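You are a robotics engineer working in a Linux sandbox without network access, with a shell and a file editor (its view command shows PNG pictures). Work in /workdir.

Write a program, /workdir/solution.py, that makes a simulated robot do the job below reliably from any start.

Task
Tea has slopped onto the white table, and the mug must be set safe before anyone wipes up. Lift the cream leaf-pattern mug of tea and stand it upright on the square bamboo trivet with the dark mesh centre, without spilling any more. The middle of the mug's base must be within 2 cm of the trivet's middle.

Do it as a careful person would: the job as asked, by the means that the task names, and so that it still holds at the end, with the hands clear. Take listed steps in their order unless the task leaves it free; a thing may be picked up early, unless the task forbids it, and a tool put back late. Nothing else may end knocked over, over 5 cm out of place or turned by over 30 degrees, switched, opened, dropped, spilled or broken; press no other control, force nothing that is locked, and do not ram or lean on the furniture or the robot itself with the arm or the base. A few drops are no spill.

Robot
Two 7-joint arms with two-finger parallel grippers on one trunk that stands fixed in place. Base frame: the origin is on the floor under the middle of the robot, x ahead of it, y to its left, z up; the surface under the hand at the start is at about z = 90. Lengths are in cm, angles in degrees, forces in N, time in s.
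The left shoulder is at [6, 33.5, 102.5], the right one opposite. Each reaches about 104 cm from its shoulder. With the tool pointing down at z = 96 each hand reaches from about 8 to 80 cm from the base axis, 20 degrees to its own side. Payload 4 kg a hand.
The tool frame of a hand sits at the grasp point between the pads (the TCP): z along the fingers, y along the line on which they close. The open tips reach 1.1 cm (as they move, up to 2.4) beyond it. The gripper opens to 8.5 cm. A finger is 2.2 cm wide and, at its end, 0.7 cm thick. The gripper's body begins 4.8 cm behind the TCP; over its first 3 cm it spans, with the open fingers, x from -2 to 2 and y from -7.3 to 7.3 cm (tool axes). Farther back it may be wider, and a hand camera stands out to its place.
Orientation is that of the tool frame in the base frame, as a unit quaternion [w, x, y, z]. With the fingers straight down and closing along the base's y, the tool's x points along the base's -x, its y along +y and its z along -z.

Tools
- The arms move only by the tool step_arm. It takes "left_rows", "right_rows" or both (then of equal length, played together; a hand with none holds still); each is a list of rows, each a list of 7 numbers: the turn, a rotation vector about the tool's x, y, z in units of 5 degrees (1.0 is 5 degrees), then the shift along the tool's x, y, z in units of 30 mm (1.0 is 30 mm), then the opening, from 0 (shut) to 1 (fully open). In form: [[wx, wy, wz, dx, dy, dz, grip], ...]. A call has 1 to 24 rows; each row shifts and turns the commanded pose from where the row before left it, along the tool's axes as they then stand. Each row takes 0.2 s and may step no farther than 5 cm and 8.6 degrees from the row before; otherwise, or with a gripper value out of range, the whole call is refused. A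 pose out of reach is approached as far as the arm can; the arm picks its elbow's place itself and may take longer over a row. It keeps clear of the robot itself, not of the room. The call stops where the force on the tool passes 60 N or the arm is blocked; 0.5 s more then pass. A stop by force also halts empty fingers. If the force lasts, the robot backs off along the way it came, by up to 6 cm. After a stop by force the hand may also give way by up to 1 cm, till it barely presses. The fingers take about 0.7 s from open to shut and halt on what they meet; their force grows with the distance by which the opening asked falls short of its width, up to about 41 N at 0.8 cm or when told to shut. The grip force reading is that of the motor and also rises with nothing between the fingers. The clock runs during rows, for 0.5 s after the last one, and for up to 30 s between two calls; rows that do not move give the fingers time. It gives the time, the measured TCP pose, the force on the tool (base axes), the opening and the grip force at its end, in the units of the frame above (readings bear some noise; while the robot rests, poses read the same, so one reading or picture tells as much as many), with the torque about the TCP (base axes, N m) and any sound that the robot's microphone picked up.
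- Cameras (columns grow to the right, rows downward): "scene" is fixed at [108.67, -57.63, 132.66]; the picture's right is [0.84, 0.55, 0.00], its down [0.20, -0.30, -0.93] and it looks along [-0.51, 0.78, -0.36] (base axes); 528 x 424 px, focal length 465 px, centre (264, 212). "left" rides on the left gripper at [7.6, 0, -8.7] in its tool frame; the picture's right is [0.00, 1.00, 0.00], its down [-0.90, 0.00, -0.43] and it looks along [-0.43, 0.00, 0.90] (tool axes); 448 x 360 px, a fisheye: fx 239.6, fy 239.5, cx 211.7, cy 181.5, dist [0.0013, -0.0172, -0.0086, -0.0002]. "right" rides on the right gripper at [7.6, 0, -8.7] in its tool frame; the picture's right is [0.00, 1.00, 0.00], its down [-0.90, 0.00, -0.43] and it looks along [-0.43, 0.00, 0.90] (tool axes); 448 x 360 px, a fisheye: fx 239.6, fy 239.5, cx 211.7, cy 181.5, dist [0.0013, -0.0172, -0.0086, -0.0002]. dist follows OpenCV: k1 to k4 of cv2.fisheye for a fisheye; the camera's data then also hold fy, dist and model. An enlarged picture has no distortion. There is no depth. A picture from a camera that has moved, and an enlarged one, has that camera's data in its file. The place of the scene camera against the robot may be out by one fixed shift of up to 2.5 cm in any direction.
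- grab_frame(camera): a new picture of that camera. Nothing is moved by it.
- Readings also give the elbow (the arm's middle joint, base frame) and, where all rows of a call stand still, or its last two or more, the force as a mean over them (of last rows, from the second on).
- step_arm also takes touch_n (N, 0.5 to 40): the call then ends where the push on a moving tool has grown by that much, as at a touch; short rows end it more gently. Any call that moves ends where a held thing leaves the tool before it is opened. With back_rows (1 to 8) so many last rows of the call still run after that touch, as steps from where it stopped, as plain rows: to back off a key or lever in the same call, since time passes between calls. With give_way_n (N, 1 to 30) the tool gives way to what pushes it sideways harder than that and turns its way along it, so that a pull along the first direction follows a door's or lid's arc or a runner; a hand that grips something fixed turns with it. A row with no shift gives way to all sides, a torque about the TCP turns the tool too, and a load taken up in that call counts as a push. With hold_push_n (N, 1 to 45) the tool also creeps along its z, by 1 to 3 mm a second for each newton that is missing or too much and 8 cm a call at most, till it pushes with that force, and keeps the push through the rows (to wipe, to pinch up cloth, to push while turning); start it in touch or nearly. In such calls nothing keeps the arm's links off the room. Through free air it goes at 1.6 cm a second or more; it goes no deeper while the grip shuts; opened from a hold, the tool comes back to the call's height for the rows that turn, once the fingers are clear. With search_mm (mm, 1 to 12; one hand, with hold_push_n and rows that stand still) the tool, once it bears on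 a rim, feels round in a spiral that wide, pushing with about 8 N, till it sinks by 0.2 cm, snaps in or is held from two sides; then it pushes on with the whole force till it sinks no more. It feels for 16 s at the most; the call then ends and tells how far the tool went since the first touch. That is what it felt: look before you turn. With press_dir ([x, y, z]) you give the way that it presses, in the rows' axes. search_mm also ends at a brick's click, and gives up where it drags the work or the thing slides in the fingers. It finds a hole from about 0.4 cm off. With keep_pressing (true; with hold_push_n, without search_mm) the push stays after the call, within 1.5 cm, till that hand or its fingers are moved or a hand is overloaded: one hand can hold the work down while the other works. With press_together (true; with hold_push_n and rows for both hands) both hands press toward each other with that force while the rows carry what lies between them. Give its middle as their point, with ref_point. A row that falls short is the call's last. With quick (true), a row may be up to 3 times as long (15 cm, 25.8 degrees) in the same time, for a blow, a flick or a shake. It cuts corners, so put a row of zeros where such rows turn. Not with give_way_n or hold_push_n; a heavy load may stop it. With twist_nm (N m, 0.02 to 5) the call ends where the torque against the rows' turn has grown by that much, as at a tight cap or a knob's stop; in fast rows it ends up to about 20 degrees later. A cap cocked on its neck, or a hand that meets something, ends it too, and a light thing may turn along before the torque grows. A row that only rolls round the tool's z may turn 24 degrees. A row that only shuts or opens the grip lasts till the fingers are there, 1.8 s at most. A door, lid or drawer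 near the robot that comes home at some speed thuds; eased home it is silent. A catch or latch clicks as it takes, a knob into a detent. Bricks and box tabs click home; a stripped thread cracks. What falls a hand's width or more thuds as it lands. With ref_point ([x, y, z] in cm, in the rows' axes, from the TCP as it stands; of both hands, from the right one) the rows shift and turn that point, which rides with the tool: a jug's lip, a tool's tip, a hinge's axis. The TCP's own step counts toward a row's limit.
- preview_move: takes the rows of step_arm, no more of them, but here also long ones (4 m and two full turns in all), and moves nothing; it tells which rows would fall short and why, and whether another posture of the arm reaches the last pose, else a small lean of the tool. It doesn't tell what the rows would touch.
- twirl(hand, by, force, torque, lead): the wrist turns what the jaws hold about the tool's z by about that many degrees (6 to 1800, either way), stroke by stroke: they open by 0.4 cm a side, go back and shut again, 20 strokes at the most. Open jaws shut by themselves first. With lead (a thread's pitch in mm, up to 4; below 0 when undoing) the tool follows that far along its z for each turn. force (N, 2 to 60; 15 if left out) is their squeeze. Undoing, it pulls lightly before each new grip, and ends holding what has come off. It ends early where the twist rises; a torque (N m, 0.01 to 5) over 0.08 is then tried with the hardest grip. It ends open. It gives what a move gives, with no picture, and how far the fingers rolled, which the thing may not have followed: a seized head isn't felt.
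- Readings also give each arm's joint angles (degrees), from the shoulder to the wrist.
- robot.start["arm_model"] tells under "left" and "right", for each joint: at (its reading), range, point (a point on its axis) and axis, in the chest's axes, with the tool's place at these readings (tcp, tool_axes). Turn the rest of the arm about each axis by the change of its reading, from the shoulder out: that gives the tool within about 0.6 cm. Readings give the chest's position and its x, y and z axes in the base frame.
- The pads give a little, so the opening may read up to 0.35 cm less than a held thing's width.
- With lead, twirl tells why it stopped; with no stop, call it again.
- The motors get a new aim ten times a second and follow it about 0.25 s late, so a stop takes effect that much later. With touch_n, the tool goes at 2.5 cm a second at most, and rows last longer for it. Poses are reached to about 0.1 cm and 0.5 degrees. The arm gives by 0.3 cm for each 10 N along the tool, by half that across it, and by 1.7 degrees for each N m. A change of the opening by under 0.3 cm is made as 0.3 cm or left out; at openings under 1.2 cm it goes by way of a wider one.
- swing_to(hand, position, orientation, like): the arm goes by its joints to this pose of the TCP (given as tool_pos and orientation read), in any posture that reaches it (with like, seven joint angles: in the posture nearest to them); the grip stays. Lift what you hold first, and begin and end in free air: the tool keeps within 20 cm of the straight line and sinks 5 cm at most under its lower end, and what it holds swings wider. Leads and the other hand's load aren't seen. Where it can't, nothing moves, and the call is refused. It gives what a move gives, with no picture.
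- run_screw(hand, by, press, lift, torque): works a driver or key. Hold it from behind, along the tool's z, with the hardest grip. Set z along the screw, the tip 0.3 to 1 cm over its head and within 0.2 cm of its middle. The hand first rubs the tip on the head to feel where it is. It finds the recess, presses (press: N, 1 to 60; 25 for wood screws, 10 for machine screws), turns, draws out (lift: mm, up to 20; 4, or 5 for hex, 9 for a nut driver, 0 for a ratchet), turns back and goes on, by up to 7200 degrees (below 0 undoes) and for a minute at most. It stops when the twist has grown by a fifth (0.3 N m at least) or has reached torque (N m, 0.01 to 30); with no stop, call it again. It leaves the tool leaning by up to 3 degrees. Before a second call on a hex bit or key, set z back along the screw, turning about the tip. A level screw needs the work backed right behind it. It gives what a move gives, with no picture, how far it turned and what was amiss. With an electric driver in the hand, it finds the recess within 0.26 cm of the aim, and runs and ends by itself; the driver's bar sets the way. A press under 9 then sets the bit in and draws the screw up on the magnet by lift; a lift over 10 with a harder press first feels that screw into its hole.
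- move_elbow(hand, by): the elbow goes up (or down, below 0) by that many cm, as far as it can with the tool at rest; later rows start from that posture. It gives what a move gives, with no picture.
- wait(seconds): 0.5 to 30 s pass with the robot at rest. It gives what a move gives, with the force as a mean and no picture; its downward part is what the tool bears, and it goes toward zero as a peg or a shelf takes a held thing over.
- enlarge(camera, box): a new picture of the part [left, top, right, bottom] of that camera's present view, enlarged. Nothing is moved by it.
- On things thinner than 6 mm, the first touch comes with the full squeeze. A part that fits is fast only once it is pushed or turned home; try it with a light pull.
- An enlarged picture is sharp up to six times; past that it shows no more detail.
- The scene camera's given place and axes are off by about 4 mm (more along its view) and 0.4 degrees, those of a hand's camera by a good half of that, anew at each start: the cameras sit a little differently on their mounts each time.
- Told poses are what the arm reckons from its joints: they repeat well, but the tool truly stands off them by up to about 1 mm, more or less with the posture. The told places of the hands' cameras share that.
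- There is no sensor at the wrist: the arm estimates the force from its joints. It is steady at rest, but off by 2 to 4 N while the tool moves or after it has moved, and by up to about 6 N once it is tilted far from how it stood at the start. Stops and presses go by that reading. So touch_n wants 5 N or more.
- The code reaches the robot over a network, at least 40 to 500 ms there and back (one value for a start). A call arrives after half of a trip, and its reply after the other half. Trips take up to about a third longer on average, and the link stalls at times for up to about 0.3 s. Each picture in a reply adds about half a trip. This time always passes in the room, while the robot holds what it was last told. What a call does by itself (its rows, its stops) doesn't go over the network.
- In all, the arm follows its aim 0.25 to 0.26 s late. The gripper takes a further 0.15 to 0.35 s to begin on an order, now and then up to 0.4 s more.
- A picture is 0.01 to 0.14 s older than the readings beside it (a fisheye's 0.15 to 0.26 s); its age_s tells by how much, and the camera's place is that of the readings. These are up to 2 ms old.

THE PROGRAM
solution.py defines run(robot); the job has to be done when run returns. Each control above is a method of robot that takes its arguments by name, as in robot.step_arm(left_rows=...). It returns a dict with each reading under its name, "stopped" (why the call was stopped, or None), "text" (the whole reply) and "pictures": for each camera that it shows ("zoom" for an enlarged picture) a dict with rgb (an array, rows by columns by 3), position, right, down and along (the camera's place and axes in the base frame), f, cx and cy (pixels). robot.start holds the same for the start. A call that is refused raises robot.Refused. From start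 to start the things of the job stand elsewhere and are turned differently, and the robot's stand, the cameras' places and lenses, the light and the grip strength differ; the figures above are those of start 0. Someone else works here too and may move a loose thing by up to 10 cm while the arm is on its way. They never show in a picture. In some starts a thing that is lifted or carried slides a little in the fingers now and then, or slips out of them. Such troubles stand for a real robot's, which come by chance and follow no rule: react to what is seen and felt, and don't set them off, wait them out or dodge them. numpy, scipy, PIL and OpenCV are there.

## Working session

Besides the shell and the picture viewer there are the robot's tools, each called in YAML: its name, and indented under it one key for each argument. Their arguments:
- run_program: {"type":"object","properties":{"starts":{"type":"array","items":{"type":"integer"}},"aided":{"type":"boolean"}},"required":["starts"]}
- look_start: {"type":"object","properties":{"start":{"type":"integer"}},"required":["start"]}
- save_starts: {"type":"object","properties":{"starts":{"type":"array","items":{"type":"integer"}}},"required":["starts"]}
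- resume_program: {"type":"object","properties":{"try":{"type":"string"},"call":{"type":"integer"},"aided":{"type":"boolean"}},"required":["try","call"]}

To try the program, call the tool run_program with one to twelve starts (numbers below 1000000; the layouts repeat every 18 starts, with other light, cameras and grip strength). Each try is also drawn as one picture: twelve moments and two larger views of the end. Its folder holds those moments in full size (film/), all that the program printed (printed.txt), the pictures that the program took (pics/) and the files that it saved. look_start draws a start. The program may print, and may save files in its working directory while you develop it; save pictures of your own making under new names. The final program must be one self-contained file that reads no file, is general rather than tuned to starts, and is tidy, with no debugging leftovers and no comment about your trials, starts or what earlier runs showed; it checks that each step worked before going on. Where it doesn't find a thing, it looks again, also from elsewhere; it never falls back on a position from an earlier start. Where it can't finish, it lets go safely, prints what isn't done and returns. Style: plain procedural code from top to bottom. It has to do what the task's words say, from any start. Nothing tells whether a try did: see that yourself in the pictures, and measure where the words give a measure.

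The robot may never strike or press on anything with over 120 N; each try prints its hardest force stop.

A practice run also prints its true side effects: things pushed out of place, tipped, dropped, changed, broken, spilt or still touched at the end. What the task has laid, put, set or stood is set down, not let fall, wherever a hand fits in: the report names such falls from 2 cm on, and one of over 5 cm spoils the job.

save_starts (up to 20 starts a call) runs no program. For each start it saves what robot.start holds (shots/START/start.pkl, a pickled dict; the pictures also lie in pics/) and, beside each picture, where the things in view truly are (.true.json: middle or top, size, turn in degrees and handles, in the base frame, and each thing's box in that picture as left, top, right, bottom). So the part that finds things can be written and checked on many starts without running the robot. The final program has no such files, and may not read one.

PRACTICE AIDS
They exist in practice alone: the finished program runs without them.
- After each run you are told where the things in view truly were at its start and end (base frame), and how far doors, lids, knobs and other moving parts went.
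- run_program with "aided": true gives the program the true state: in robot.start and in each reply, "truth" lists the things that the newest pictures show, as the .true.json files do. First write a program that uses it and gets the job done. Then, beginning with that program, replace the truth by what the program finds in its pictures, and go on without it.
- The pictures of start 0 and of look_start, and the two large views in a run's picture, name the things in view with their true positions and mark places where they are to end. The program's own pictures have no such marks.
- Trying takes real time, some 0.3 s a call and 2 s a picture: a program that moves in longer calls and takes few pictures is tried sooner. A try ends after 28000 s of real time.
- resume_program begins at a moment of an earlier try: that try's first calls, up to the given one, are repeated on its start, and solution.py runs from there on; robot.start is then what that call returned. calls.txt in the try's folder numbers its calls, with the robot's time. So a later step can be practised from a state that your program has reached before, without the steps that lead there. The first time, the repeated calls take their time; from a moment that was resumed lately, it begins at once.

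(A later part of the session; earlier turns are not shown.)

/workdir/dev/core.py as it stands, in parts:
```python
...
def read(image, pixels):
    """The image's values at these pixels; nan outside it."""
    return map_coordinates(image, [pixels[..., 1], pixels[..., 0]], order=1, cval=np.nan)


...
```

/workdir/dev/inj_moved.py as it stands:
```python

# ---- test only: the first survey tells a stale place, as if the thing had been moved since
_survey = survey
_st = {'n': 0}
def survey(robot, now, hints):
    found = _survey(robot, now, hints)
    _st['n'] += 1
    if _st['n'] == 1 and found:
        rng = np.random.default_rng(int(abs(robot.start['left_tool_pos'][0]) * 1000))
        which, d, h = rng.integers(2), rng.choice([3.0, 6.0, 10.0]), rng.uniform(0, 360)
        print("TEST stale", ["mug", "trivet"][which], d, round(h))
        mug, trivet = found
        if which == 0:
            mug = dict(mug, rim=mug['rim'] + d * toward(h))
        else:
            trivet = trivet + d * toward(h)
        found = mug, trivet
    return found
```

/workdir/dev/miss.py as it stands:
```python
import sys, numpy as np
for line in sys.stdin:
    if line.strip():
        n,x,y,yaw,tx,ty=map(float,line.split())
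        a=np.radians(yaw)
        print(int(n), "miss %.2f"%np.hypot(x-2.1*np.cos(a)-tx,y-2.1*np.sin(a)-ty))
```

```bash
cd /workdir && python3 dev/rep.py '020_start301' v 2>&1 | grep -v "^      trivet" | cut -c1-150 | sed -n 8,44p; echo; python3 dev/rep.py '020_start303' v 2>&1 | grep -v "^      trivet" | cut -c1-150 | awk '/plan right \(50/{c++} c==1' | sed -n 8,22p
```

```text
      look [-0.0  0.2 -0.0] tilt 0.7 q 0.00
    step_arm t=48.9 [ 72.7 -20.2  96.4] F[ 1.2  0.5 -2.0] w8.53 mug[ 72.7 -20.3  99.4] tilt 0 yaw 102.0 hd 48 
    step_arm t=50.1 [ 72.7 -20.2  96.4] F[ 1.0  0.5 -1.8] w8.53 mug[ 72.7 -20.3  99.4] tilt 0 yaw 102.0 hd 48 
      look [-0.0  0.2 -0.1] tilt 0.6 q 0.00
    step_arm t=53.0 [ 72.7 -20.1  96.4] F[ 0.7  0.9 -1.6] w7.99 mug[ 72.7 -20.3  99.4] tilt 0 yaw 101.0 hd 48 
    step_arm t=56.1 [ 72.7 -20.2  98.8] F[ 1.8 -0.8  0.5] w7.99 mug[ 72.7 -20.4  99.4] tilt 0 yaw 100.0 hd 48 
      look [ 0.1  0.2 -0.1] tilt 0.8 q 0.00
    step_arm t=61.3 [ 72.6 -20.2  98.8] F[ 1.3 -0.4 -3.6] w7.99 mug[ 72.7 -20.4  99.4] tilt 0 yaw 100.0 hd 48 stopped in row 9 (right hand): the force
    step_arm t=63.7 [ 72.6 -20.2  98.8] F[ 1.6  0.2 -4.5] w7.99 mug[ 72.7 -20.4  99.4] tilt 0 yaw 100.0 hd 48 stopped in row 7 (right hand): the force
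    step_arm t=65.3 [ 72.6 -20.2  98.9] F[ 1.0  0.2 -2.0] w8.53 mug[ 72.7 -20.4  99.4] tilt 0 yaw 100.0 hd 48 
    step_arm t=69.5 [ 67.3 -26.1 101.7] F[ 0.6  0.3 -1.9] w8.53 mug[ 72.7 -20.4  99.4] tilt 0 yaw 100.0 hd 48 
    step_arm t=72.9 [ 67.3 -26.1 120.0] F[ 0.4  0.5 -2.7] w8.53 mug[ 72.7 -20.4  99.4] tilt 0 yaw 100.0 hd 48 
    swing_to t=77.5 [ 40.0 -43.0 135.1] F[ 1.5 -1.0 -1.6] w8.53 mug[ 72.7 -20.4  99.4] tilt 0 yaw 100.0 hd 40 
  survey mug err [ 0.1 -0.3  0.0] handle err 2 trivet err [ 0.3 -0.0] true miss 44.3
    swing_to t=87.4 [ 66.0 -28.1 120.4] F[ 1.0  0.2 -2.0] w8.53 mug[ 72.7 -20.4  99.4] tilt 0 yaw 100.0 hd 48 
    move_elbow t=89.6 [ 66.0 -28.1 120.4] F[ 0.8 -0.3 -0.4] w8.53 mug[ 72.7 -20.4  99.4] tilt 0 yaw 100.0 hd 48 
  plan right (20, 3.0, 0, 54) hd 48->86 to [ 72.7 -20.7  99.4] False
    step_arm t=93.5 [ 66.1 -28.1 108.3] F[ 1.4  0.2 -1.1] w8.53 mug[ 72.7 -20.4  99.4] tilt 0 yaw 100.0 hd 48 
      look [ 0.1  0.3 -0.0] tilt 0.8 q 0.00
    step_arm t=100.1 [ 67.3 -26.2  99.6] F[ 1.3  0.8 -1.1] w8.53 mug[ 72.7 -20.4  99.4] tilt 0 yaw 100.0 hd 48 
    step_arm t=101.8 [ 67.3 -26.2  99.3] F[ 1.1  0.7 -2.0] w8.53 mug[ 72.7 -20.4  99.4] tilt 0 yaw 100.0 hd 48 
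      look [ 0.0  0.2 -0.0] tilt 0.7 q 0.00
    step_arm t=108.4 [ 72.6 -20.3  96.3] F[ 0.7  0.0 -1.1] w8.53 mug[ 72.7 -20.4  99.4] tilt 0 yaw 100.0 hd 48 
    step_arm t=109.7 [ 72.6 -20.3  96.4] F[ 0.7  0.1 -1.1] w8.53 mug[ 72.7 -20.4  99.4] tilt 0 yaw 100.0 hd 48 
      look [ 0.0  0.2 -0.0] tilt 0.6 q 0.00
    step_arm t=112.6 [ 72.6 -20.3  96.4] F[ 0.7 -0.7 -1.7] w7.96 mug[ 72.7 -20.4  99.4] tilt 0 yaw 100.0 hd 48 
    step_arm t=115.2 [ 72.6 -20.3  98.8] F[-0.3 -0.1  0.6] w8.03 mug[ 72.9 -20.2  99.4] tilt 0 yaw 101.0 hd 48 
      look [ 0.0  0.2 -0.0] tilt 0.8 q 0.00
    step_arm t=120.3 [ 72.6 -20.3  98.8] F[-0.2  0.3 -2.2] w8.03 mug[ 72.9 -20.2  99.4] tilt 0 yaw 101.0 hd 48 stopped in row 9 (right hand): the forc
    step_arm t=122.8 [ 72.6 -20.3  98.8] F[ 0.2  0.3 -3.3] w8.03 mug[ 72.9 -20.2  99.4] tilt 0 yaw 101.0 hd 48 stopped in row 8 (right hand): the forc
    step_arm t=124.5 [ 72.6 -20.3  98.9] F[ 0.4 -0.2 -1.4] w8.53 mug[ 72.9 -20.2  99.4] tilt 0 yaw 101.0 hd 48 
    step_arm t=128.6 [ 67.3 -26.2 101.8] F[ 1.6  0.6 -1.7] w8.53 mug[ 72.9 -20.2  99.4] tilt 0 yaw 101.0 hd 48 
    step_arm t=132.0 [ 67.3 -26.2 120.0] F[ 0.9  0.2 -2.1] w8.53 mug[ 72.9 -20.2  99.4] tilt 0 yaw 101.0 hd 48 
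    swing_to t=136.7 [ 40.0 -43.0 135.1] F[ 0.0 -0.9 -0.7] w8.53 mug[ 72.9 -20.2  99.4] tilt 0 yaw 101.0 hd 40 
  survey mug err [ 0.1 -0.4  0.0] handle err 1 trivet err [0.4 0.1] true miss 44.1
    swing_to t=146.4 [ 66.2 -27.9 120.3] F[ 0.8 -1.0 -1.4] w8.53 mug[ 72.9 -20.2  99.4] tilt 0 yaw 101.0 hd 48 
    move_elbow t=148.7 [ 66.3 -28.0 120.4] F[ 1.8  0.0 -0.9] w8.53 mug[ 72.9 -20.2  99.4] tilt 0 yaw 101.0 hd 48 

      look [ 0.0 -0.2 -0.2] tilt 0.0 q 0.00
    step_arm t=271.2 [ 68.8 -15.4  96.7] F[-2.1  1.7  1.7] w8.12 mug[ 68.9 -15.2  99.4] tilt 0 yaw -146.0 hd 14 
    step_arm t=274.0 [ 68.8 -15.5  99.0] F[-1.8 -1.2 -6.1] w8.12 mug[ 69.1 -15.2 100.4] tilt 0 yaw -145.0 hd 14 
      look [ 0.1 -0.1 -0.3] tilt 0.0 q 0.00
    step_arm t=279.5 [ 68.8 -15.4  98.1] F[-2.9 -0.7 -3.0] w8.12 mug[ 69.1 -15.2  99.4] tilt 0 yaw -145.0 hd 14 stopped in row 15 (right hand): the fo
    step_arm t=281.9 [ 68.8 -15.4  98.1] F[-3.9 -1.2 -2.2] w8.12 mug[ 69.1 -15.2  99.4] tilt 0 yaw -145.0 hd 14 stopped in row 8 (right hand): the for
    step_arm t=283.5 [ 68.8 -15.4  98.1] F[-4.0 -1.5 -0.6] w8.53 mug[ 69.1 -15.2  99.4] tilt 0 yaw -145.0 hd 14 
    step_arm t=287.5 [ 63.5 -16.8 104.5] F[-1.4 -0.8 -0.8] w8.53 mug[ 69.1 -15.2  99.4] tilt 0 yaw -145.0 hd 14 
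    step_arm t=290.5 [ 63.5 -16.8 120.1] F[-1.0  0.1 -1.0] w8.53 mug[ 69.1 -15.2  99.4] tilt 0 yaw -145.0 hd 14 
    swing_to t=295.6 [ 40.0 -43.0 135.0] F[-3.2  1.2  0.8] w8.53 mug[ 69.1 -15.2  99.4] tilt 0 yaw -145.0 hd 40 
  survey mug err [ 0.2 -0.2  0.0] handle err -2 trivet err [ 0.4 -0.2] true miss 32.4
  refused it found no way there; nothing moved
  refused it found no way there; nothing moved
    swing_to t=304.8 [ 59.6 -17.9 120.4] F[-1.8 -1.4 -1.8] w8.53 mug[ 69.1 -15.2  99.4] tilt 0 yaw -145.0 hd 14 
    move_elbow t=305.9 [ 59.6 -17.9 120.4] F[-1.8 -1.4 -1.7] w8.53 mug[ 69.1 -15.2  99.4] tilt 0 yaw -145.0 hd 15 
```

```bash
cd /workdir && python3 - <<'EOF'
p='dev/inj_moved.py'
s=open(p).read()
s=s.replace('''        print("TEST stale"''','''        if not (which == 1 and d == 10 and round(h) == 174): which = 0
        print("TEST stale"''')
open(p,'w').write(s)
EOF
cat dev/core.py dev/tail.py dev/inj_moved.py > solution.py
```

```text
(no output)
```

run_program:
  starts: [251,305,309,311,317,319,321]
  aided: true

```text
start 251: the program ran to its end; ended at 160 s after 97 calls; force stops 0; side effects: none; picture: runs/021_start251/film.png
truly, at the start (base frame, cm): leaf pattern mug middle [72.5, 7.8, 94.7], turned 57.0 degrees; bamboo trivet top [86.8, 24.5, 90.9], turned 10.0 degrees
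truly, at the end (base frame, cm): leaf pattern mug middle [87.8, 25.9, 95.6], turned 55.0 degrees; bamboo trivet top [86.8, 24.5, 90.9], turned 10.0 degrees
TEST stale trivet 10.0 174
The trivet has gone out of this grip's reach; setting the mug down for a new grip.
Done: the mug stands 0.4 cm from the trivet's middle.

start 305: the program ran to its end; ended at 119 s after 86 calls; force stops 0; side effects: none; picture: runs/021_start305/film.png
truly, at the start (base frame, cm): leaf pattern mug middle [72.5, 7.7, 94.7], turned 57.0 degrees; bamboo trivet top [86.8, 24.5, 90.9], turned 10.0 degrees
truly, at the end (base frame, cm): leaf pattern mug middle [88.1, 26.2, 95.6], turned 56.0 degrees; bamboo trivet top [86.9, 24.5, 90.9], turned 10.0 degrees
TEST stale mug 10.0 93
The mug is no longer where it was.
Done: the mug stands 0.1 cm from the trivet's middle.

start 309: the program ran to its end; ended at 135 s after 96 calls; force stops 0; side effects: none; picture: runs/021_start309/film.png
truly, at the start (base frame, cm): leaf pattern mug middle [58.9, -32.1, 94.7], turned 57.0 degrees; bamboo trivet top [88.1, -4.9, 90.9], turned 168.0 degrees
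truly, at the end (base frame, cm): leaf pattern mug middle [89.6, -4.0, 95.6], turned 39.0 degrees; bamboo trivet top [88.1, -4.9, 90.9], turned 168.0 degrees
TEST stale mug 10.0 205
The mug is no longer where it was.
Done: the mug stands 0.5 cm from the trivet's middle.

start 311: the program ran to its end; ended at 106 s after 91 calls; force stops 0; side effects: none; picture: runs/021_start311/film.png
truly, at the start (base frame, cm): leaf pattern mug middle [55.8, -15.6, 94.7], turned 57.0 degrees; bamboo trivet top [83.2, -20.1, 90.9], turned 34.0 degrees
truly, at the end (base frame, cm): leaf pattern mug middle [85.0, -19.5, 95.6], turned 16.0 degrees; bamboo trivet top [83.2, -20.1, 90.9], turned 34.0 degrees
TEST stale mug 6.0 310
The mug is no longer where it was.
Done: the mug stands 0.1 cm from the trivet's middle.

start 317: the program ran to its end; ended at 118 s after 94 calls; force stops 0; side effects: none; picture: runs/021_start317/film.png
truly, at the start (base frame, cm): leaf pattern mug middle [86.1, -21.3, 94.7], turned 102.0 degrees; bamboo trivet top [73.5, 17.4, 90.9], turned 129.0 degrees; small table bin middle [50.5, 43.5, 96.5], turned -90.0 degrees; bamboo trivet middle [73.6, 17.4, 90.4], turned 134.0 degrees
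truly, at the end (base frame, cm): leaf pattern mug middle [73.2, 19.4, 95.6], turned 99.0 degrees; bamboo trivet top [73.5, 17.4, 90.9], turned 129.0 degrees; small table bin middle [50.5, 43.5, 96.5], turned -90.0 degrees
TEST stale mug 6.0 123
The mug is no longer where it was.
Done: the mug stands 0.2 cm from the trivet's middle.

start 319: the program ran to its end; ended at 148 s after 94 calls; force stops 0; side effects: none; picture: runs/021_start319/film.png
truly, at the start (base frame, cm): leaf pattern mug middle [72.3, -18.2, 94.7], turned 102.0 degrees; bamboo trivet top [76.6, 23.8, 90.9], turned 140.0 degrees
truly, at the end (base frame, cm): leaf pattern mug middle [76.1, 25.7, 95.6], turned 104.0 degrees; bamboo trivet top [76.6, 23.8, 90.9], turned 140.0 degrees
TEST stale mug 10.0 262
The mug is no longer where it was.
Done: the mug stands 0.2 cm from the trivet's middle.

start 321: the program ran to its end; ended at 171 s after 102 calls; force stops 0; side effects: none; picture: runs/021_start321/film.png
truly, at the start (base frame, cm): leaf pattern mug middle [69.5, -13.8, 94.7], turned 57.0 degrees; bamboo trivet top [93.8, 5.8, 90.9], turned -42.0 degrees
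truly, at the end (base frame, cm): leaf pattern mug middle [94.8, 7.1, 95.6], turned 44.0 degrees; bamboo trivet top [93.8, 5.8, 90.9], turned -42.0 degrees
TEST stale mug 6.0 40
The mug is no longer where it was.
Done: the mug stands 0.4 cm from the trivet's middle.
```

```bash
cd /workdir && cp dev/core.py solution.py && cp solution.py dev/final_v2.py && diff dev/final_v1.py solution.py; awk '{ if (length($0)>120) print "long", FNR }' solution.py; grep -n -i -E "truth|pickle|open\(|TEST|start [0-9]" solution.py; ls runs | sed 's/.*start//' | sort -n | uniq | tail -3
```

```text
202c202,206
<     """The rim's middle and the mug's lean near a guess, or None. Only a close view tells the rim's height."""
---
>     """The rim's middle and the mug's lean near a guess, or None.
> 
>     Only a close view tells the rim's height, and only a slanting one the lean. The search goes hardly lower than
>     the rim of a mug on the table, since the tea's edge looks like a second rim.
>     """
204c208
<     heights = np.arange(-3.6, 1.9, 0.6) if close else 0
---
>     heights = np.arange(min(0, TABLE_Z + MUG_HEIGHT - 0.6 - guess[2]), 1.9, 0.6) if close else 0
207c211,212
<     score = np.clip(rise(pic, "blue", tries + MOUTH_RADIUS * ways, 0.25 * ways), -0.4, 0.4).sum(1)
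---
>     rises = np.clip(rise(pic, "blue", tries + MOUTH_RADIUS * ways, 0.25 * ways), -0.4, 0.4)
>     score = rises.sum(1) / np.maximum(np.count_nonzero(rises, axis=1), 0.7 * len(ways))
209c214,216
<     looseness = np.array([5, 5, 3, 15, 15, 0.0001] if close else [5, 5, 0.0001, 15, 15, 0.02])
---
>     fixed = 0.0001
>     lean = 15 if unit(pic["position"] - guess)[2] < np.cos(np.radians(15)) else fixed
>     looseness = np.array([5, 5, 3, lean, lean, fixed] if close else [5, 5, fixed, lean, lean, 0.02])
577c584,586
<     if strain(shoulder_of(now, plan["hand"]), carry_pose(place, plan["grip"], plan["last heading"])) == np.inf:
---
>     shoulder = shoulder_of(now, plan["hand"])
>     too_far = apart(place, shoulder) > max(LOADED_REACH, apart(plan["place"], shoulder)) + 1.5
>     if too_far or strain(shoulder, carry_pose(place, plan["grip"], plan["last heading"])) == np.inf:
680c689
<             print("The mug wasn't felt to touch down, though it is as low as the table.")
---
>             print("The mug wasn't felt to touch down, though the hand was sent as low as the table.")
600:    Ends early, on even ground where it can, if the grip won't do. Returns the trivet's latest place.
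317
319
321
```

run_program:
  starts: [414,415,416,417,418,419,420,421,422]

```text
start 414: the program ran to its end; ended at 124 s after 80 calls; force stops 0; side effects: none; picture: runs/022_start414/film.png
truly, at the start (base frame, cm): leaf pattern mug middle [65.5, -8.0, 94.7], turned 57.0 degrees; bamboo trivet top [97.1, 19.4, 90.9], turned -83.0 degrees; paper napkin middle [65.0, -44.2, 91.2], its own corners [[65.3, -32.1, 91.1], [53.2, -41.8, 91.2], [64.6, -56.2, 91.0], [76.8, -46.6, 91.2]], 100% lying open; paper napkin middle [65.3, -44.3, 91.5], its own corners [[65.2, -32.8, 93.2], [53.4, -42.2, 91.4], [65.3, -56.3, 91.4], [77.1, -46.3, 91.5]], 100% lying open; paper napkin middle [65.2, -44.0, 90.8], its own corners [[65.3, -32.0, 90.8], [53.3, -41.9, 90.8], [65.0, -56.1, 90.7], [77.0, -46.2, 90.8]], 100% lying open; paper napkin middle [65.2, -43.9, 90.3], its own corners [[65.4, -31.9, 90.3], [53.4, -41.6, 90.3], [65.0, -55.9, 90.1], [77.0, -46.1, 90.3]], 100% lying open; paper napkin middle [65.6, -44.3, 91.3], its own corners [[65.4, -32.3, 91.3], [53.7, -42.4, 91.3], [65.8, -56.3, 91.2], [77.5, -46.2, 91.3]], 100% lying open; paper napkin middle [65.6, -44.4, 91.0], its own corners [[65.6, -32.3, 91.0], [53.7, -42.3, 91.0], [65.5, -56.4, 90.9], [77.4, -46.4, 91.0]], 100% lying open; paper napkin middle [65.4, -44.3, 90.5], its own corners [[65.5, -32.3, 90.5], [53.5, -42.2, 90.5], [65.3, -56.3, 90.4], [77.2, -46.4, 90.5]], 100% lying open; paper napkin middle [65.2, -44.4, 90.4], its own corners [[65.6, -32.3, 90.4], [53.4, -42.0, 90.4], [64.9, -56.4, 90.2], [77.0, -46.7, 90.4]], 100% lying open; paper napkin middle [65.3, -44.0, 90.1], its own corners [[65.0, -32.0, 90.1], [53.4, -42.3, 90.0], [65.6, -56.1, 89.9], [77.2, -45.8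, 90.1]], 100% lying open; paper napkin middle [65.5, -44.1, 90.2], its own corners [[65.3, -32.1, 90.2], [53.6, -42.3, 90.1], [65.7, -56.1, 90.0], [77.4, -45.9, 90.2]], 100% lying open
truly, at the end (base frame, cm): leaf pattern mug middle [98.2, 21.3, 95.6], turned 54.0 degrees; bamboo trivet top [97.1, 19.4, 90.9], turned -83.0 degrees
Done: the mug stands 0.1 cm from the trivet's middle.

start 415: the program ran to its end; ended at 102 s after 82 calls; force stops 0; side effects: none; picture: runs/022_start415/film.png
truly, at the start (base frame, cm): leaf pattern mug middle [44.7, -20.9, 94.7], turned 57.0 degrees; bamboo trivet top [79.3, 7.8, 90.9], turned -67.0 degrees
truly, at the end (base frame, cm): leaf pattern mug middle [80.7, 9.3, 95.6], turned 36.0 degrees; bamboo trivet top [79.3, 7.8, 90.9], turned -67.0 degrees
Done: the mug stands 0.2 cm from the trivet's middle.

start 416: the program ran to its end; ended at 117 s after 91 calls; force stops 0; side effects: none; picture: runs/022_start416/film.png
truly, at the start (base frame, cm): leaf pattern mug middle [80.4, -33.3, 94.7], turned 57.0 degrees; bamboo trivet top [95.7, -7.3, 90.9], turned -19.0 degrees; paper napkin middle [65.0, -44.2, 91.2], its own corners [[65.3, -32.1, 91.1], [53.2, -41.8, 91.2], [64.6, -56.2, 91.0], [76.8, -46.6, 91.2]], 100% lying open; paper napkin middle [65.3, -44.3, 91.5], its own corners [[65.2, -32.8, 93.2], [53.4, -42.2, 91.4], [65.3, -56.3, 91.4], [77.1, -46.3, 91.5]], 100% lying open; paper napkin middle [65.2, -44.0, 90.8], its own corners [[65.3, -32.0, 90.8], [53.3, -41.9, 90.8], [65.0, -56.1, 90.7], [77.0, -46.2, 90.8]], 100% lying open; paper napkin middle [65.6, -44.3, 91.3], its own corners [[65.4, -32.3, 91.3], [53.7, -42.4, 91.3],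 [65.8, -56.3, 91.2], [77.5, -46.2, 91.3]], 100% lying open; paper napkin middle [65.2, -43.9, 90.3], its own corners [[65.4, -31.9, 90.3], [53.4, -41.6, 90.3], [65.0, -55.9, 90.1], [77.0, -46.1, 90.3]], 100% lying open; paper napkin middle [65.2, -44.4, 90.4], its own corners [[65.6, -32.3, 90.4], [53.4, -42.0, 90.4], [64.9, -56.4, 90.2], [77.0, -46.7, 90.4]], 100% lying open; paper napkin middle [65.3, -44.0, 90.1], its own corners [[65.0, -32.0, 90.1], [53.4, -42.3, 90.0], [65.6, -56.1, 89.9], [77.2, -45.8, 90.1]], 100% lying open
truly, at the end (base frame, cm): leaf pattern mug middle [96.0, -5.6, 95.6], turned 57.0 degrees; bamboo trivet top [95.7, -7.3, 90.9], turned -19.0 degrees
Done: the mug stands 0.7 cm from the trivet's middle.

start 417: the program ran to its end; ended at 121 s after 79 calls; force stops 0; side effects: none; picture: runs/022_start417/film.png
truly, at the start (base frame, cm): leaf pattern mug middle [58.9, -32.1, 94.7], turned 57.0 degrees; bamboo trivet top [88.1, -4.9, 90.9], turned 168.0 degrees
truly, at the end (base frame, cm): leaf pattern mug middle [88.9, -3.1, 95.6], turned 44.0 degrees; bamboo trivet top [88.1, -4.9, 90.9], turned 168.0 degrees
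Done: the mug stands 0.8 cm from the trivet's middle.

start 418: the program ran to its end; ended at 119 s after 80 calls; force stops 0; side effects: none; picture: runs/022_start418/film.png
truly, at the start (base frame, cm): leaf pattern mug middle [57.5, -10.4, 94.7], turned 57.0 degrees; bamboo trivet top [98.4, -5.6, 90.9], turned -73.0 degrees; paper napkin middle [72.0, -44.2, 91.2], its own corners [[72.4, -32.1, 91.1], [60.3, -41.8, 91.2], [71.7, -56.2, 91.0], [83.8, -46.6, 91.2]], 100% lying open; paper napkin middle [72.3, -44.3, 91.5], its own corners [[72.3, -32.8, 93.2], [60.5, -42.2, 91.4], [72.3, -56.3, 91.4], [84.2, -46.3, 91.5]], 100% lying open; paper napkin middle [72.2, -44.1, 90.8], its own corners [[72.4, -32.0, 90.8], [60.4, -41.9, 90.8], [72.1, -56.1, 90.7], [84.1, -46.2, 90.8]], 100% lying open; paper napkin middle [72.3, -43.9, 90.3], its own corners [[72.5, -31.9, 90.3], [60.5, -41.6, 90.3], [72.1, -55.9, 90.1], [84.1, -46.1, 90.3]], 100% lying open; paper napkin middle [72.7, -44.3, 91.3], its own corners [[72.5, -32.3, 91.3], [60.8, -42.4, 91.3], [72.8, -56.3, 91.2], [84.6, -46.2, 91.3]], 100% lying open; paper napkin middle [72.6, -44.4, 91.0], its own corners [[72.7, -32.4, 91.0], [60.8, -42.3, 91.0], [72.6, -56.4, 90.9], [84.5, -46.5, 91.0]], 100% lying open; paper napkin middle [72.3, -44.4, 90.4], its own corners [[72.6, -32.3, 90.4], [60.5, -42.0, 90.4], [72.0, -56.4, 90.2], [84.1, -46.7, 90.4]], 100% lying open; paper napkin middle [72.5, -44.3, 90.5], its own corners [[72.5, -32.3, 90.5], [60.6, -42.2, 90.5], [72.4, -56.3, 90.4], [84.3, -46.4, 90.5]], 100% lying open; paper napkin middle [72.4, -44.0, 90.1], its own corners [[72.1, -32.0, 90.1], [60.5, -42.3, 90.0], [72.6, -56.1, 89.9], [84.3, -45.8, 90.1]], 100% lying open; paper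 napkin middle [72.6, -44.1, 90.2], its own corners [[72.4, -32.1, 90.2], [60.7, -42.3, 90.1], [72.8, -56.1, 90.0], [84.5, -45.9, 90.2]], 100% lying open
truly, at the end (base frame, cm): leaf pattern mug middle [99.8, -5.1, 95.6], turned 12.0 degrees; bamboo trivet top [98.4, -5.6, 90.9], turned -73.0 degrees
Done: the mug stands 0.7 cm from the trivet's middle.

start 419: the program ran to its end; ended at 110 s after 75 calls; force stops 0; side effects: none; picture: runs/022_start419/film.png
truly, at the start (base frame, cm): leaf pattern mug middle [55.8, -15.6, 94.7], turned 57.0 degrees; bamboo trivet top [83.2, -20.1, 90.9], turned 34.0 degrees
truly, at the end (base frame, cm): leaf pattern mug middle [85.1, -19.6, 95.6], turned 11.0 degrees; bamboo trivet top [83.2, -20.1, 90.9], turned 34.0 degrees
Done: the mug stands 0.1 cm from the trivet's middle.

start 420: the program ran to its end; ended at 109 s after 74 calls; force stops 0; side effects: none; picture: runs/022_start420/film.png
truly, at the start (base frame, cm): leaf pattern mug middle [62.7, -13.7, 94.7], turned 57.0 degrees; bamboo trivet top [82.9, 13.7, 90.9], turned -39.0 degrees
truly, at the end (base frame, cm): leaf pattern mug middle [83.9, 14.9, 95.6], turned 42.0 degrees; bamboo trivet top [82.9, 13.7, 90.9], turned -39.0 degrees
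Done: the mug stands 0.4 cm from the trivet's middle.

start 421: the program ran to its end; ended at 116 s after 78 calls; force stops 0; side effects: none; picture: runs/022_start421/film.png
truly, at the start (base frame, cm): leaf pattern mug middle [78.6, -24.6, 94.7], turned 57.0 degrees; bamboo trivet top [88.6, 14.0, 90.9], turned -65.0 degrees
truly, at the end (base frame, cm): leaf pattern mug middle [89.0, 15.6, 95.6], turned 57.0 degrees; bamboo trivet top [88.6, 14.0, 90.9], turned -65.0 degrees
Done: the mug stands 0.7 cm from the trivet's middle.

start 422: the program ran to its end; ended at 102 s after 79 calls; force stops 0; side effects: none; picture: runs/022_start422/film.png
truly, at the start (base frame, cm): leaf pattern mug middle [44.9, -16.6, 94.7], turned 57.0 degrees; bamboo trivet top [76.1, 7.8, 90.9], turned -39.0 degrees; bamboo trivet middle [75.9, 7.8, 90.4], turned -35.0 degrees
truly, at the end (base frame, cm): leaf pattern mug middle [77.7, 8.7, 95.6], turned 24.0 degrees; bamboo trivet top [76.1, 7.8, 90.9], turned -39.0 degrees
Done: the mug stands 0.2 cm from the trivet's middle.
```

run_program:
  starts: [423,424,425,426,427,428,429,430,431]

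```text
start 423: the program ran to its end; ended at 111 s after 78 calls; force stops 0; side effects: none; picture: runs/023_start423/film.png
truly, at the start (base frame, cm): leaf pattern mug middle [56.2, -23.6, 94.7], turned 57.0 degrees; bamboo trivet top [92.7, -8.8, 90.9], turned 94.0 degrees; paper napkin middle [65.0, -44.2, 91.2], its own corners [[65.3, -32.1, 91.1], [53.2, -41.8, 91.2], [64.6, -56.2, 91.0], [76.8, -46.6, 91.2]], 100% lying open; paper napkin middle [65.3, -44.3, 91.5], its own corners [[65.2, -32.8, 93.2], [53.4, -42.2, 91.4], [65.3, -56.3, 91.4], [77.1, -46.3, 91.5]], 100% lying open; paper napkin middle [65.2, -44.1, 90.8], its own corners [[65.3, -32.0, 90.8], [53.3, -41.9, 90.8], [65.0, -56.1, 90.7], [77.0, -46.2, 90.8]], 100% lying open; paper napkin middle [65.6, -44.3, 91.3], its own corners [[65.4, -32.3, 91.3], [53.7, -42.4, 91.3], [65.8, -56.3, 91.2], [77.5, -46.2, 91.3]], 100% lying open; paper napkin middle [65.2, -43.9, 90.3], its own corners [[65.4, -31.9, 90.3], [53.4, -41.6, 90.3], [65.0, -55.9, 90.1], [77.0, -46.1, 90.3]], 100% lying open
truly, at the end (base frame, cm): leaf pattern mug middle [94.3, -7.8, 95.6], turned 26.0 degrees; bamboo trivet top [92.7, -8.8, 90.9], turned 94.0 degrees
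Done: the mug stands 0.2 cm from the trivet's middle.

start 424: the program ran to its end; ended at 120 s after 72 calls; force stops 0; side effects: none; picture: runs/023_start424/film.png
truly, at the start (base frame, cm): leaf pattern mug middle [49.0, -14.2, 94.7], turned 57.0 degrees; bamboo trivet top [71.7, 5.2, 90.9], turned -44.0 degrees; paper napkin middle [65.0, -44.2, 91.2], its own corners [[65.3, -32.1, 91.1], [53.2, -41.8, 91.2], [64.6, -56.2, 91.0], [76.8, -46.6, 91.2]], 100% lying open; paper napkin middle [65.3, -44.3, 91.5], its own corners [[65.2, -32.8, 93.2], [53.4, -42.2, 91.4], [65.3, -56.3, 91.4], [77.1, -46.3, 91.5]], 100% lying open; paper napkin middle [65.2, -44.0, 90.8], its own corners [[65.3, -32.0, 90.8], [53.3, -41.9, 90.8], [65.0, -56.1, 90.7], [77.0, -46.2, 90.8]], 100% lying open; paper napkin middle [65.6, -44.3, 91.3], its own corners [[65.4, -32.3, 91.3], [53.7, -42.4, 91.3], [65.8, -56.3, 91.2], [77.5, -46.2, 91.3]], 100% lying open; paper napkin middle [65.2, -43.9, 90.3], its own corners [[65.4, -31.9, 90.3], [53.4, -41.6, 90.3], [65.0, -55.9, 90.1], [77.0, -46.1, 90.3]], 100% lying open; paper napkin middle [65.2, -44.4, 90.4], its own corners [[65.6, -32.3, 90.4], [53.4, -42.0, 90.4], [64.9, -56.4, 90.2], [77.0, -46.7, 90.4]], 100% lying open; paper napkin middle [65.3, -44.0, 90.1], its own corners [[65.0, -32.0, 90.1], [53.4, -42.3, 90.0], [65.6, -56.1, 89.9], [77.2, -45.8, 90.1]], 100% lying open
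truly, at the end (base frame, cm): leaf pattern mug middle [73.2, 6.5, 95.6], turned 34.0 degrees; bamboo trivet top [71.7, 5.3, 90.9], turned -44.0 degrees
Done: the mug stands 0.0 cm from the trivet's middle.

start 425: the program ran to its end; ended at 351 s after 214 calls; force stops 0; side effects: none; picture: runs/023_start425/film.png
truly, at the start (base frame, cm): leaf pattern mug middle [86.1, -21.3, 94.7], turned 102.0 degrees; bamboo trivet top [73.5, 17.4, 90.9], turned 129.0 degrees; small table bin middle [50.5, 43.5, 96.5], turned -90.0 degrees
truly, at the end (base frame, cm): leaf pattern mug middle [73.2, 19.7, 95.6], turned 98.0 degrees; bamboo trivet top [73.3, 17.5, 90.9], turned 129.0 degrees; small table bin middle [50.5, 43.5, 96.5], turned -90.0 degrees
The trivet has gone out of this grip's reach; setting the mug down for a new grip.
The mug is no longer where it was.
The hand didn't get to its place by the mug.
The fingers have slid on the mug; setting the mug down for a new grip.
Done: the mug stands 0.2 cm from the trivet's middle.

start 426: the program ran to its end; ended at 102 s after 80 calls; force stops 0; side effects: none; picture: runs/023_start426/film.png
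truly, at the start (base frame, cm): leaf pattern mug middle [56.9, -19.9, 94.7], turned 57.0 degrees; bamboo trivet top [84.3, 10.6, 90.9], turned 82.0 degrees; paper napkin middle [61.4, -47.7, 91.2], its own corners [[61.8, -35.7, 91.1], [49.7, -45.3, 91.2], [61.1, -59.7, 91.0], [73.2, -50.1, 91.2]], 100% lying open; paper napkin middle [61.7, -47.8, 91.5], its own corners [[61.7, -36.3, 93.2], [49.9, -45.7, 91.4], [61.7, -59.8, 91.4], [73.6, -49.8, 91.5]], 100% lying open; paper napkin middle [61.6, -47.6, 90.8], its own corners [[61.8, -35.6, 90.8], [49.8, -45.4, 90.8], [61.5, -59.6, 90.7], [73.5, -49.8, 90.8]], 100% lying open; paper napkin middle [62.1, -47.8, 91.3], its own corners [[61.9, -35.8, 91.3], [50.2, -46.0, 91.3], [62.2, -59.9, 91.2], [74.0, -49.7, 91.3]], 100% lying open; paper napkin middle [61.7, -47.4, 90.3], its own corners [[61.9, -35.4, 90.3], [49.9, -45.2, 90.3], [61.5, -59.4, 90.1], [73.5, -49.7, 90.3]], 100% lying open; paper napkin middle [61.9, -47.8, 90.5], its own corners [[61.9, -35.8, 90.5], [50.0, -45.7, 90.5], [61.8, -59.9, 90.4], [73.7, -50.0, 90.5]], 100% lying open; paper napkin middle [61.7, -47.9, 90.4], its own corners [[62.0, -35.9, 90.4], [49.9, -45.5, 90.4], [61.4, -59.9, 90.2], [73.5, -50.3, 90.4]], 100% lying open; paper napkin middle [61.8, -47.6, 90.1], its own corners [[61.5, -35.5, 90.1], [49.9, -45.8, 90.0], [62.1, -59.6, 89.9], [73.7, -49.3, 90.1]], 100% lying open
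truly, at the end (base frame, cm): leaf pattern mug middle [86.2, 11.5, 95.6], turned 39.0 degrees; bamboo trivet top [84.4, 10.6, 90.9], turned 82.0 degrees
Done: the mug stands 0.4 cm from the trivet's middle.

start 427: the program ran to its end; ended at 119 s after 80 calls; force stops 0; side effects: none; picture: runs/023_start427/film.png
truly, at the start (base frame, cm): leaf pattern mug middle [72.3, -18.2, 94.7], turned 102.0 degrees; bamboo trivet top [76.6, 23.8, 90.9], turned 140.0 degrees; bamboo trivet middle [76.7, 23.8, 90.4], turned 144.0 degrees
truly, at the end (base frame, cm): leaf pattern mug middle [76.1, 25.7, 95.6], turned 104.0 degrees; bamboo trivet top [76.6, 23.8, 90.9], turned 140.0 degrees
Done: the mug stands 0.1 cm from the trivet's middle.

start 428: the program ran to its end; ended at 126 s after 77 calls; force stops 0; side effects: none; picture: runs/023_start428/film.png
truly, at the start (base frame, cm): leaf pattern mug middle [68.0, 4.9, 94.7], turned 57.0 degrees; bamboo trivet top [93.9, -2.1, 90.9], turned -4.0 degrees
truly, at the end (base frame, cm): leaf pattern mug middle [94.8, -0.5, 95.6], turned 41.0 degrees; bamboo trivet top [93.9, -2.1, 90.9], turned -4.0 degrees
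Done: the mug stands 0.7 cm from the trivet's middle.

start 429: the program ran to its end; ended at 138 s after 76 calls; force stops 0; side effects: none; picture: runs/023_start429/film.png
truly, at the start (base frame, cm): leaf pattern mug middle [69.5, -13.8, 94.7], turned 57.0 degrees; bamboo trivet top [93.8, 5.8, 90.9], turned -42.0 degrees
truly, at the end (base frame, cm): leaf pattern mug middle [94.8, 6.9, 95.6], turned 44.0 degrees; bamboo trivet top [93.8, 5.8, 90.9], turned -42.0 degrees
Done: the mug stands 0.6 cm from the trivet's middle.

start 430: the program ran to its end; ended at 165 s after 90 calls; force stops 0; side effects: none; picture: runs/023_start430/film.png
truly, at the start (base frame, cm): leaf pattern mug middle [80.1, -21.8, 94.7], turned 57.0 degrees; bamboo trivet top [60.2, -16.5, 90.9], turned -140.0 degrees; bamboo trivet middle [60.2, -16.4, 90.4], turned -136.0 degrees; paper napkin middle [68.5, -47.7, 91.2], its own corners [[68.9, -35.7, 91.1], [56.7, -45.3, 91.2], [68.2, -59.7, 91.0], [80.3, -50.1, 91.2]], 100% lying open; paper napkin middle [68.8, -47.8, 91.5], its own corners [[68.8, -36.3, 93.2], [57.0, -45.7, 91.4], [68.8, -59.8, 91.4], [80.6, -49.8, 91.5]], 100% lying open; paper napkin middle [68.7, -47.6, 90.8], its own corners [[68.9, -35.6, 90.8], [56.9, -45.4, 90.8], [68.6, -59.6, 90.7], [80.5, -49.8, 90.8]], 100% lying open; paper napkin middle [69.1, -47.8, 91.3], its own corners [[69.0, -35.8, 91.3], [57.3, -46.0, 91.3], [69.3, -59.9, 91.2], [81.0, -49.7, 91.3]], 100% lying open; paper napkin middle [68.7, -47.4, 90.3], its own corners [[69.0, -35.4, 90.3], [56.9, -45.2, 90.3], [68.5, -59.4, 90.1], [80.6, -49.7, 90.3]], 100% lying open; paper napkin middle [68.8, -47.9, 90.4], its own corners [[69.1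, -35.9, 90.4], [57.0, -45.5, 90.4], [68.4, -59.9, 90.2], [80.6, -50.3, 90.4]], 100% lying open; paper napkin middle [68.8, -47.6, 90.1], its own corners [[68.5, -35.5, 90.1], [56.9, -45.8, 90.0], [69.1, -59.6, 89.9], [80.7, -49.3, 90.1]], 100% lying open
truly, at the end (base frame, cm): leaf pattern mug middle [60.7, -14.6, 95.6], turned 74.0 degrees; bamboo trivet top [60.2, -16.5, 90.9], turned -140.0 degrees
The fingers have slid on the mug; setting the mug down for a new grip.
Done: the mug stands 0.1 cm from the trivet's middle.

start 431: the program ran to its end; ended at 100 s after 73 calls; force stops 0; side effects: none; picture: runs/023_start431/film.png
truly, at the start (base frame, cm): leaf pattern mug middle [72.5, 7.7, 94.7], turned 57.0 degrees; bamboo trivet top [86.8, 24.5, 90.9], turned 10.0 degrees; paper napkin middle [68.5, -40.6, 91.2], its own corners [[68.9, -28.6, 91.1], [56.7, -38.2, 91.2], [68.1, -52.7, 91.0], [80.3, -43.0, 91.2]], 100% lying open; paper napkin middle [68.8, -40.7, 91.5], its own corners [[68.8, -29.3, 93.2], [57.0, -38.7, 91.4], [68.8, -52.7, 91.4], [80.6, -42.8, 91.5]], 100% lying open; paper napkin middle [68.7, -40.5, 90.8], its own corners [[68.8, -28.5, 90.8], [56.9, -38.3, 90.8], [68.6, -52.5, 90.7], [80.5, -42.7, 90.8]], 100% lying open; paper napkin middle [68.7, -40.4, 90.3], its own corners [[68.9, -28.3, 90.3], [56.9, -38.1, 90.3], [68.5, -52.4, 90.1], [80.6, -42.6, 90.3]], 100% lying open; paper napkin middle [69.1, -40.8, 91.3], its own corners [[69.0, -28.7, 91.3], [57.3, -38.9, 91.3], [69.3, -52.8, 91.2], [81.0, -42.7, 91.3]], 100% lying open; paper napkin middle [68.8, -40.5, 90.1], its own corners [[68.5, -28.5, 90.1], [56.9, -38.8, 90.0], [69.1, -52.5, 89.9], [80.7, -42.3, 90.1]], 100% lying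 open; paper napkin middle [68.8, -40.8, 90.4], its own corners [[69.1, -28.8, 90.4], [57.0, -38.5, 90.4], [68.4, -52.9, 90.2], [80.5, -43.2, 90.4]], 100% lying open
truly, at the end (base frame, cm): leaf pattern mug middle [87.9, 26.1, 95.6], turned 55.0 degrees; bamboo trivet top [86.9, 24.5, 90.9], turned 10.0 degrees
Done: the mug stands 0.2 cm from the trivet's middle.
```

```bash
cd /workdir && python3 dev/miss.py <<'EOF'
414 98.2 21.3 54 97.1 19.4
415 80.7 9.3 36 79.3 7.8
416 96.0 -5.6 57 95.7 -7.3
417 88.9 -3.1 44 88.1 -4.9
418 99.8 -5.1 12 98.4 -5.6
419 85.1 -19.6 11 83.2 -20.1
420 83.9 14.9 42 82.9 13.7
421 89.0 15.6 57 88.6 14.0
422 77.7 8.7 24 76.1 7.8
423 94.3 -7.8 26 92.7 -8.8
424 73.2 6.5 34 71.7 5.3
425 73.2 19.7 98 73.3 17.5
426 86.2 11.5 39 84.4 10.6
427 76.1 25.7 104 76.6 23.8
428 94.8 -0.5 41 93.9 -2.1
429 94.8 6.9 44 93.8 5.8
430 60.7 -14.6 74 60.2 -16.5
431 87.9 26.1 55 86.9 24.5
EOF
cat dev/core.py dev/tail.py > solution.py
```

```text
414 miss 0.24
415 miss 0.40
416 miss 0.85
417 miss 0.79
418 miss 0.66
419 miss 0.19
420 miss 0.60
421 miss 0.76
422 miss 0.32
423 miss 0.30
424 miss 0.24
425 miss 0.23
426 miss 0.45
427 miss 0.14
428 miss 0.72
429 miss 0.62
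430 miss 0.14
431 miss 0.24
```

View /workdir/runs/023_start425/film.png

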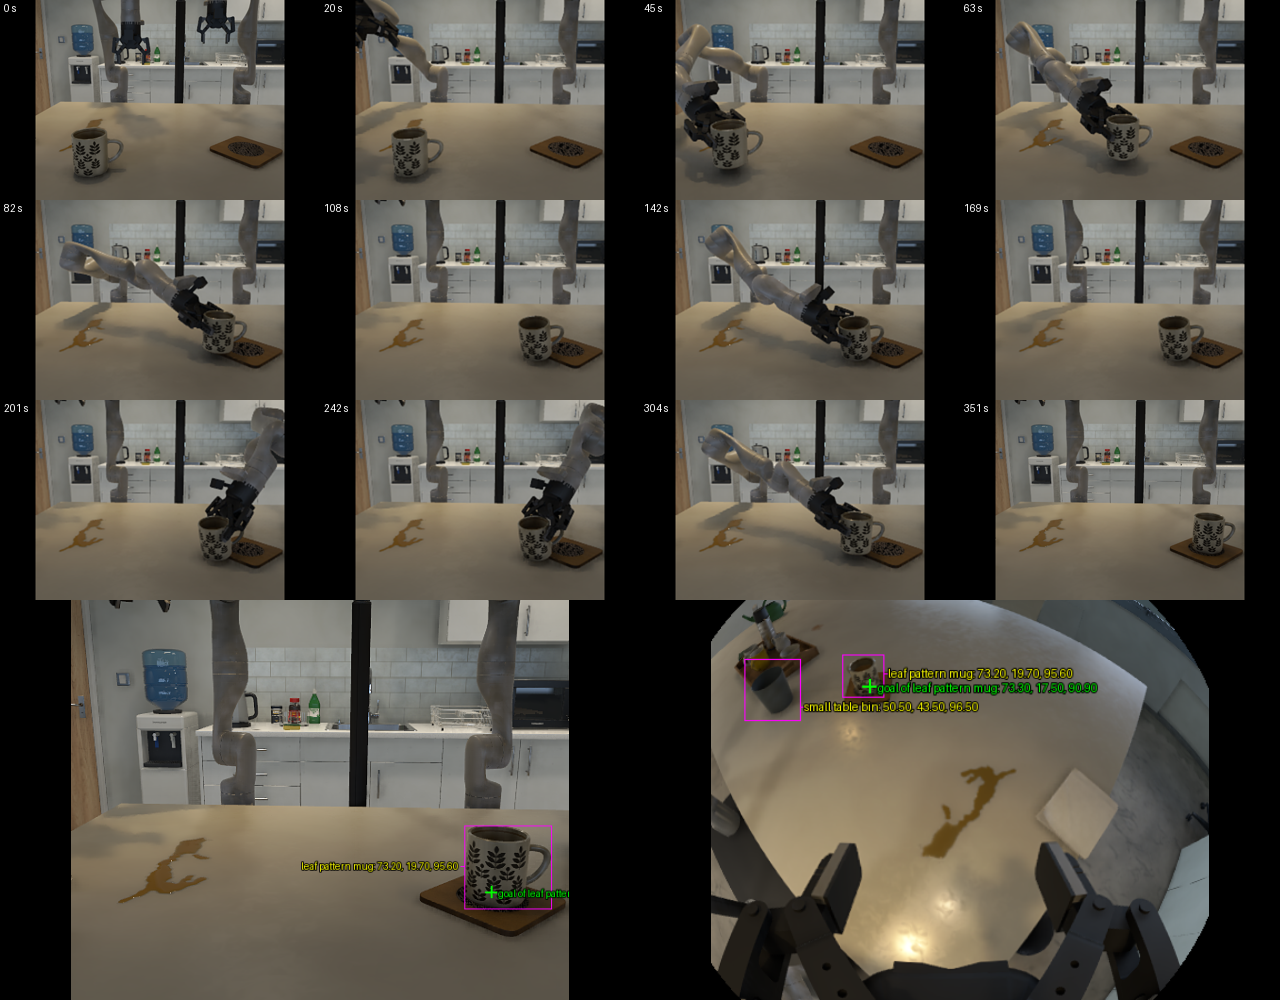

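run_program:
  starts: [425]
  aided: true

```text
start 425: the program ran to its end; ended at 207 s after 123 calls; force stops 0; side effects: none; picture: runs/024_start425/film.png
truly, at the start (base frame, cm): leaf pattern mug middle [86.1, -21.3, 94.7], turned 102.0 degrees; bamboo trivet top [73.5, 17.4, 90.9], turned 129.0 degrees; small table bin middle [50.5, 43.5, 96.5], turned -90.0 degrees
truly, at the end (base frame, cm): leaf pattern mug middle [73.7, 19.5, 95.6], turned 82.0 degrees; bamboo trivet top [73.5, 17.4, 90.9], turned 129.0 degrees; small table bin middle [50.5, 43.5, 96.5], turned -90.0 degrees
The trivet has gone out of this grip's reach; setting the mug down for a new grip.
Done: the mug stands 0.2 cm from the trivet's middle.
```

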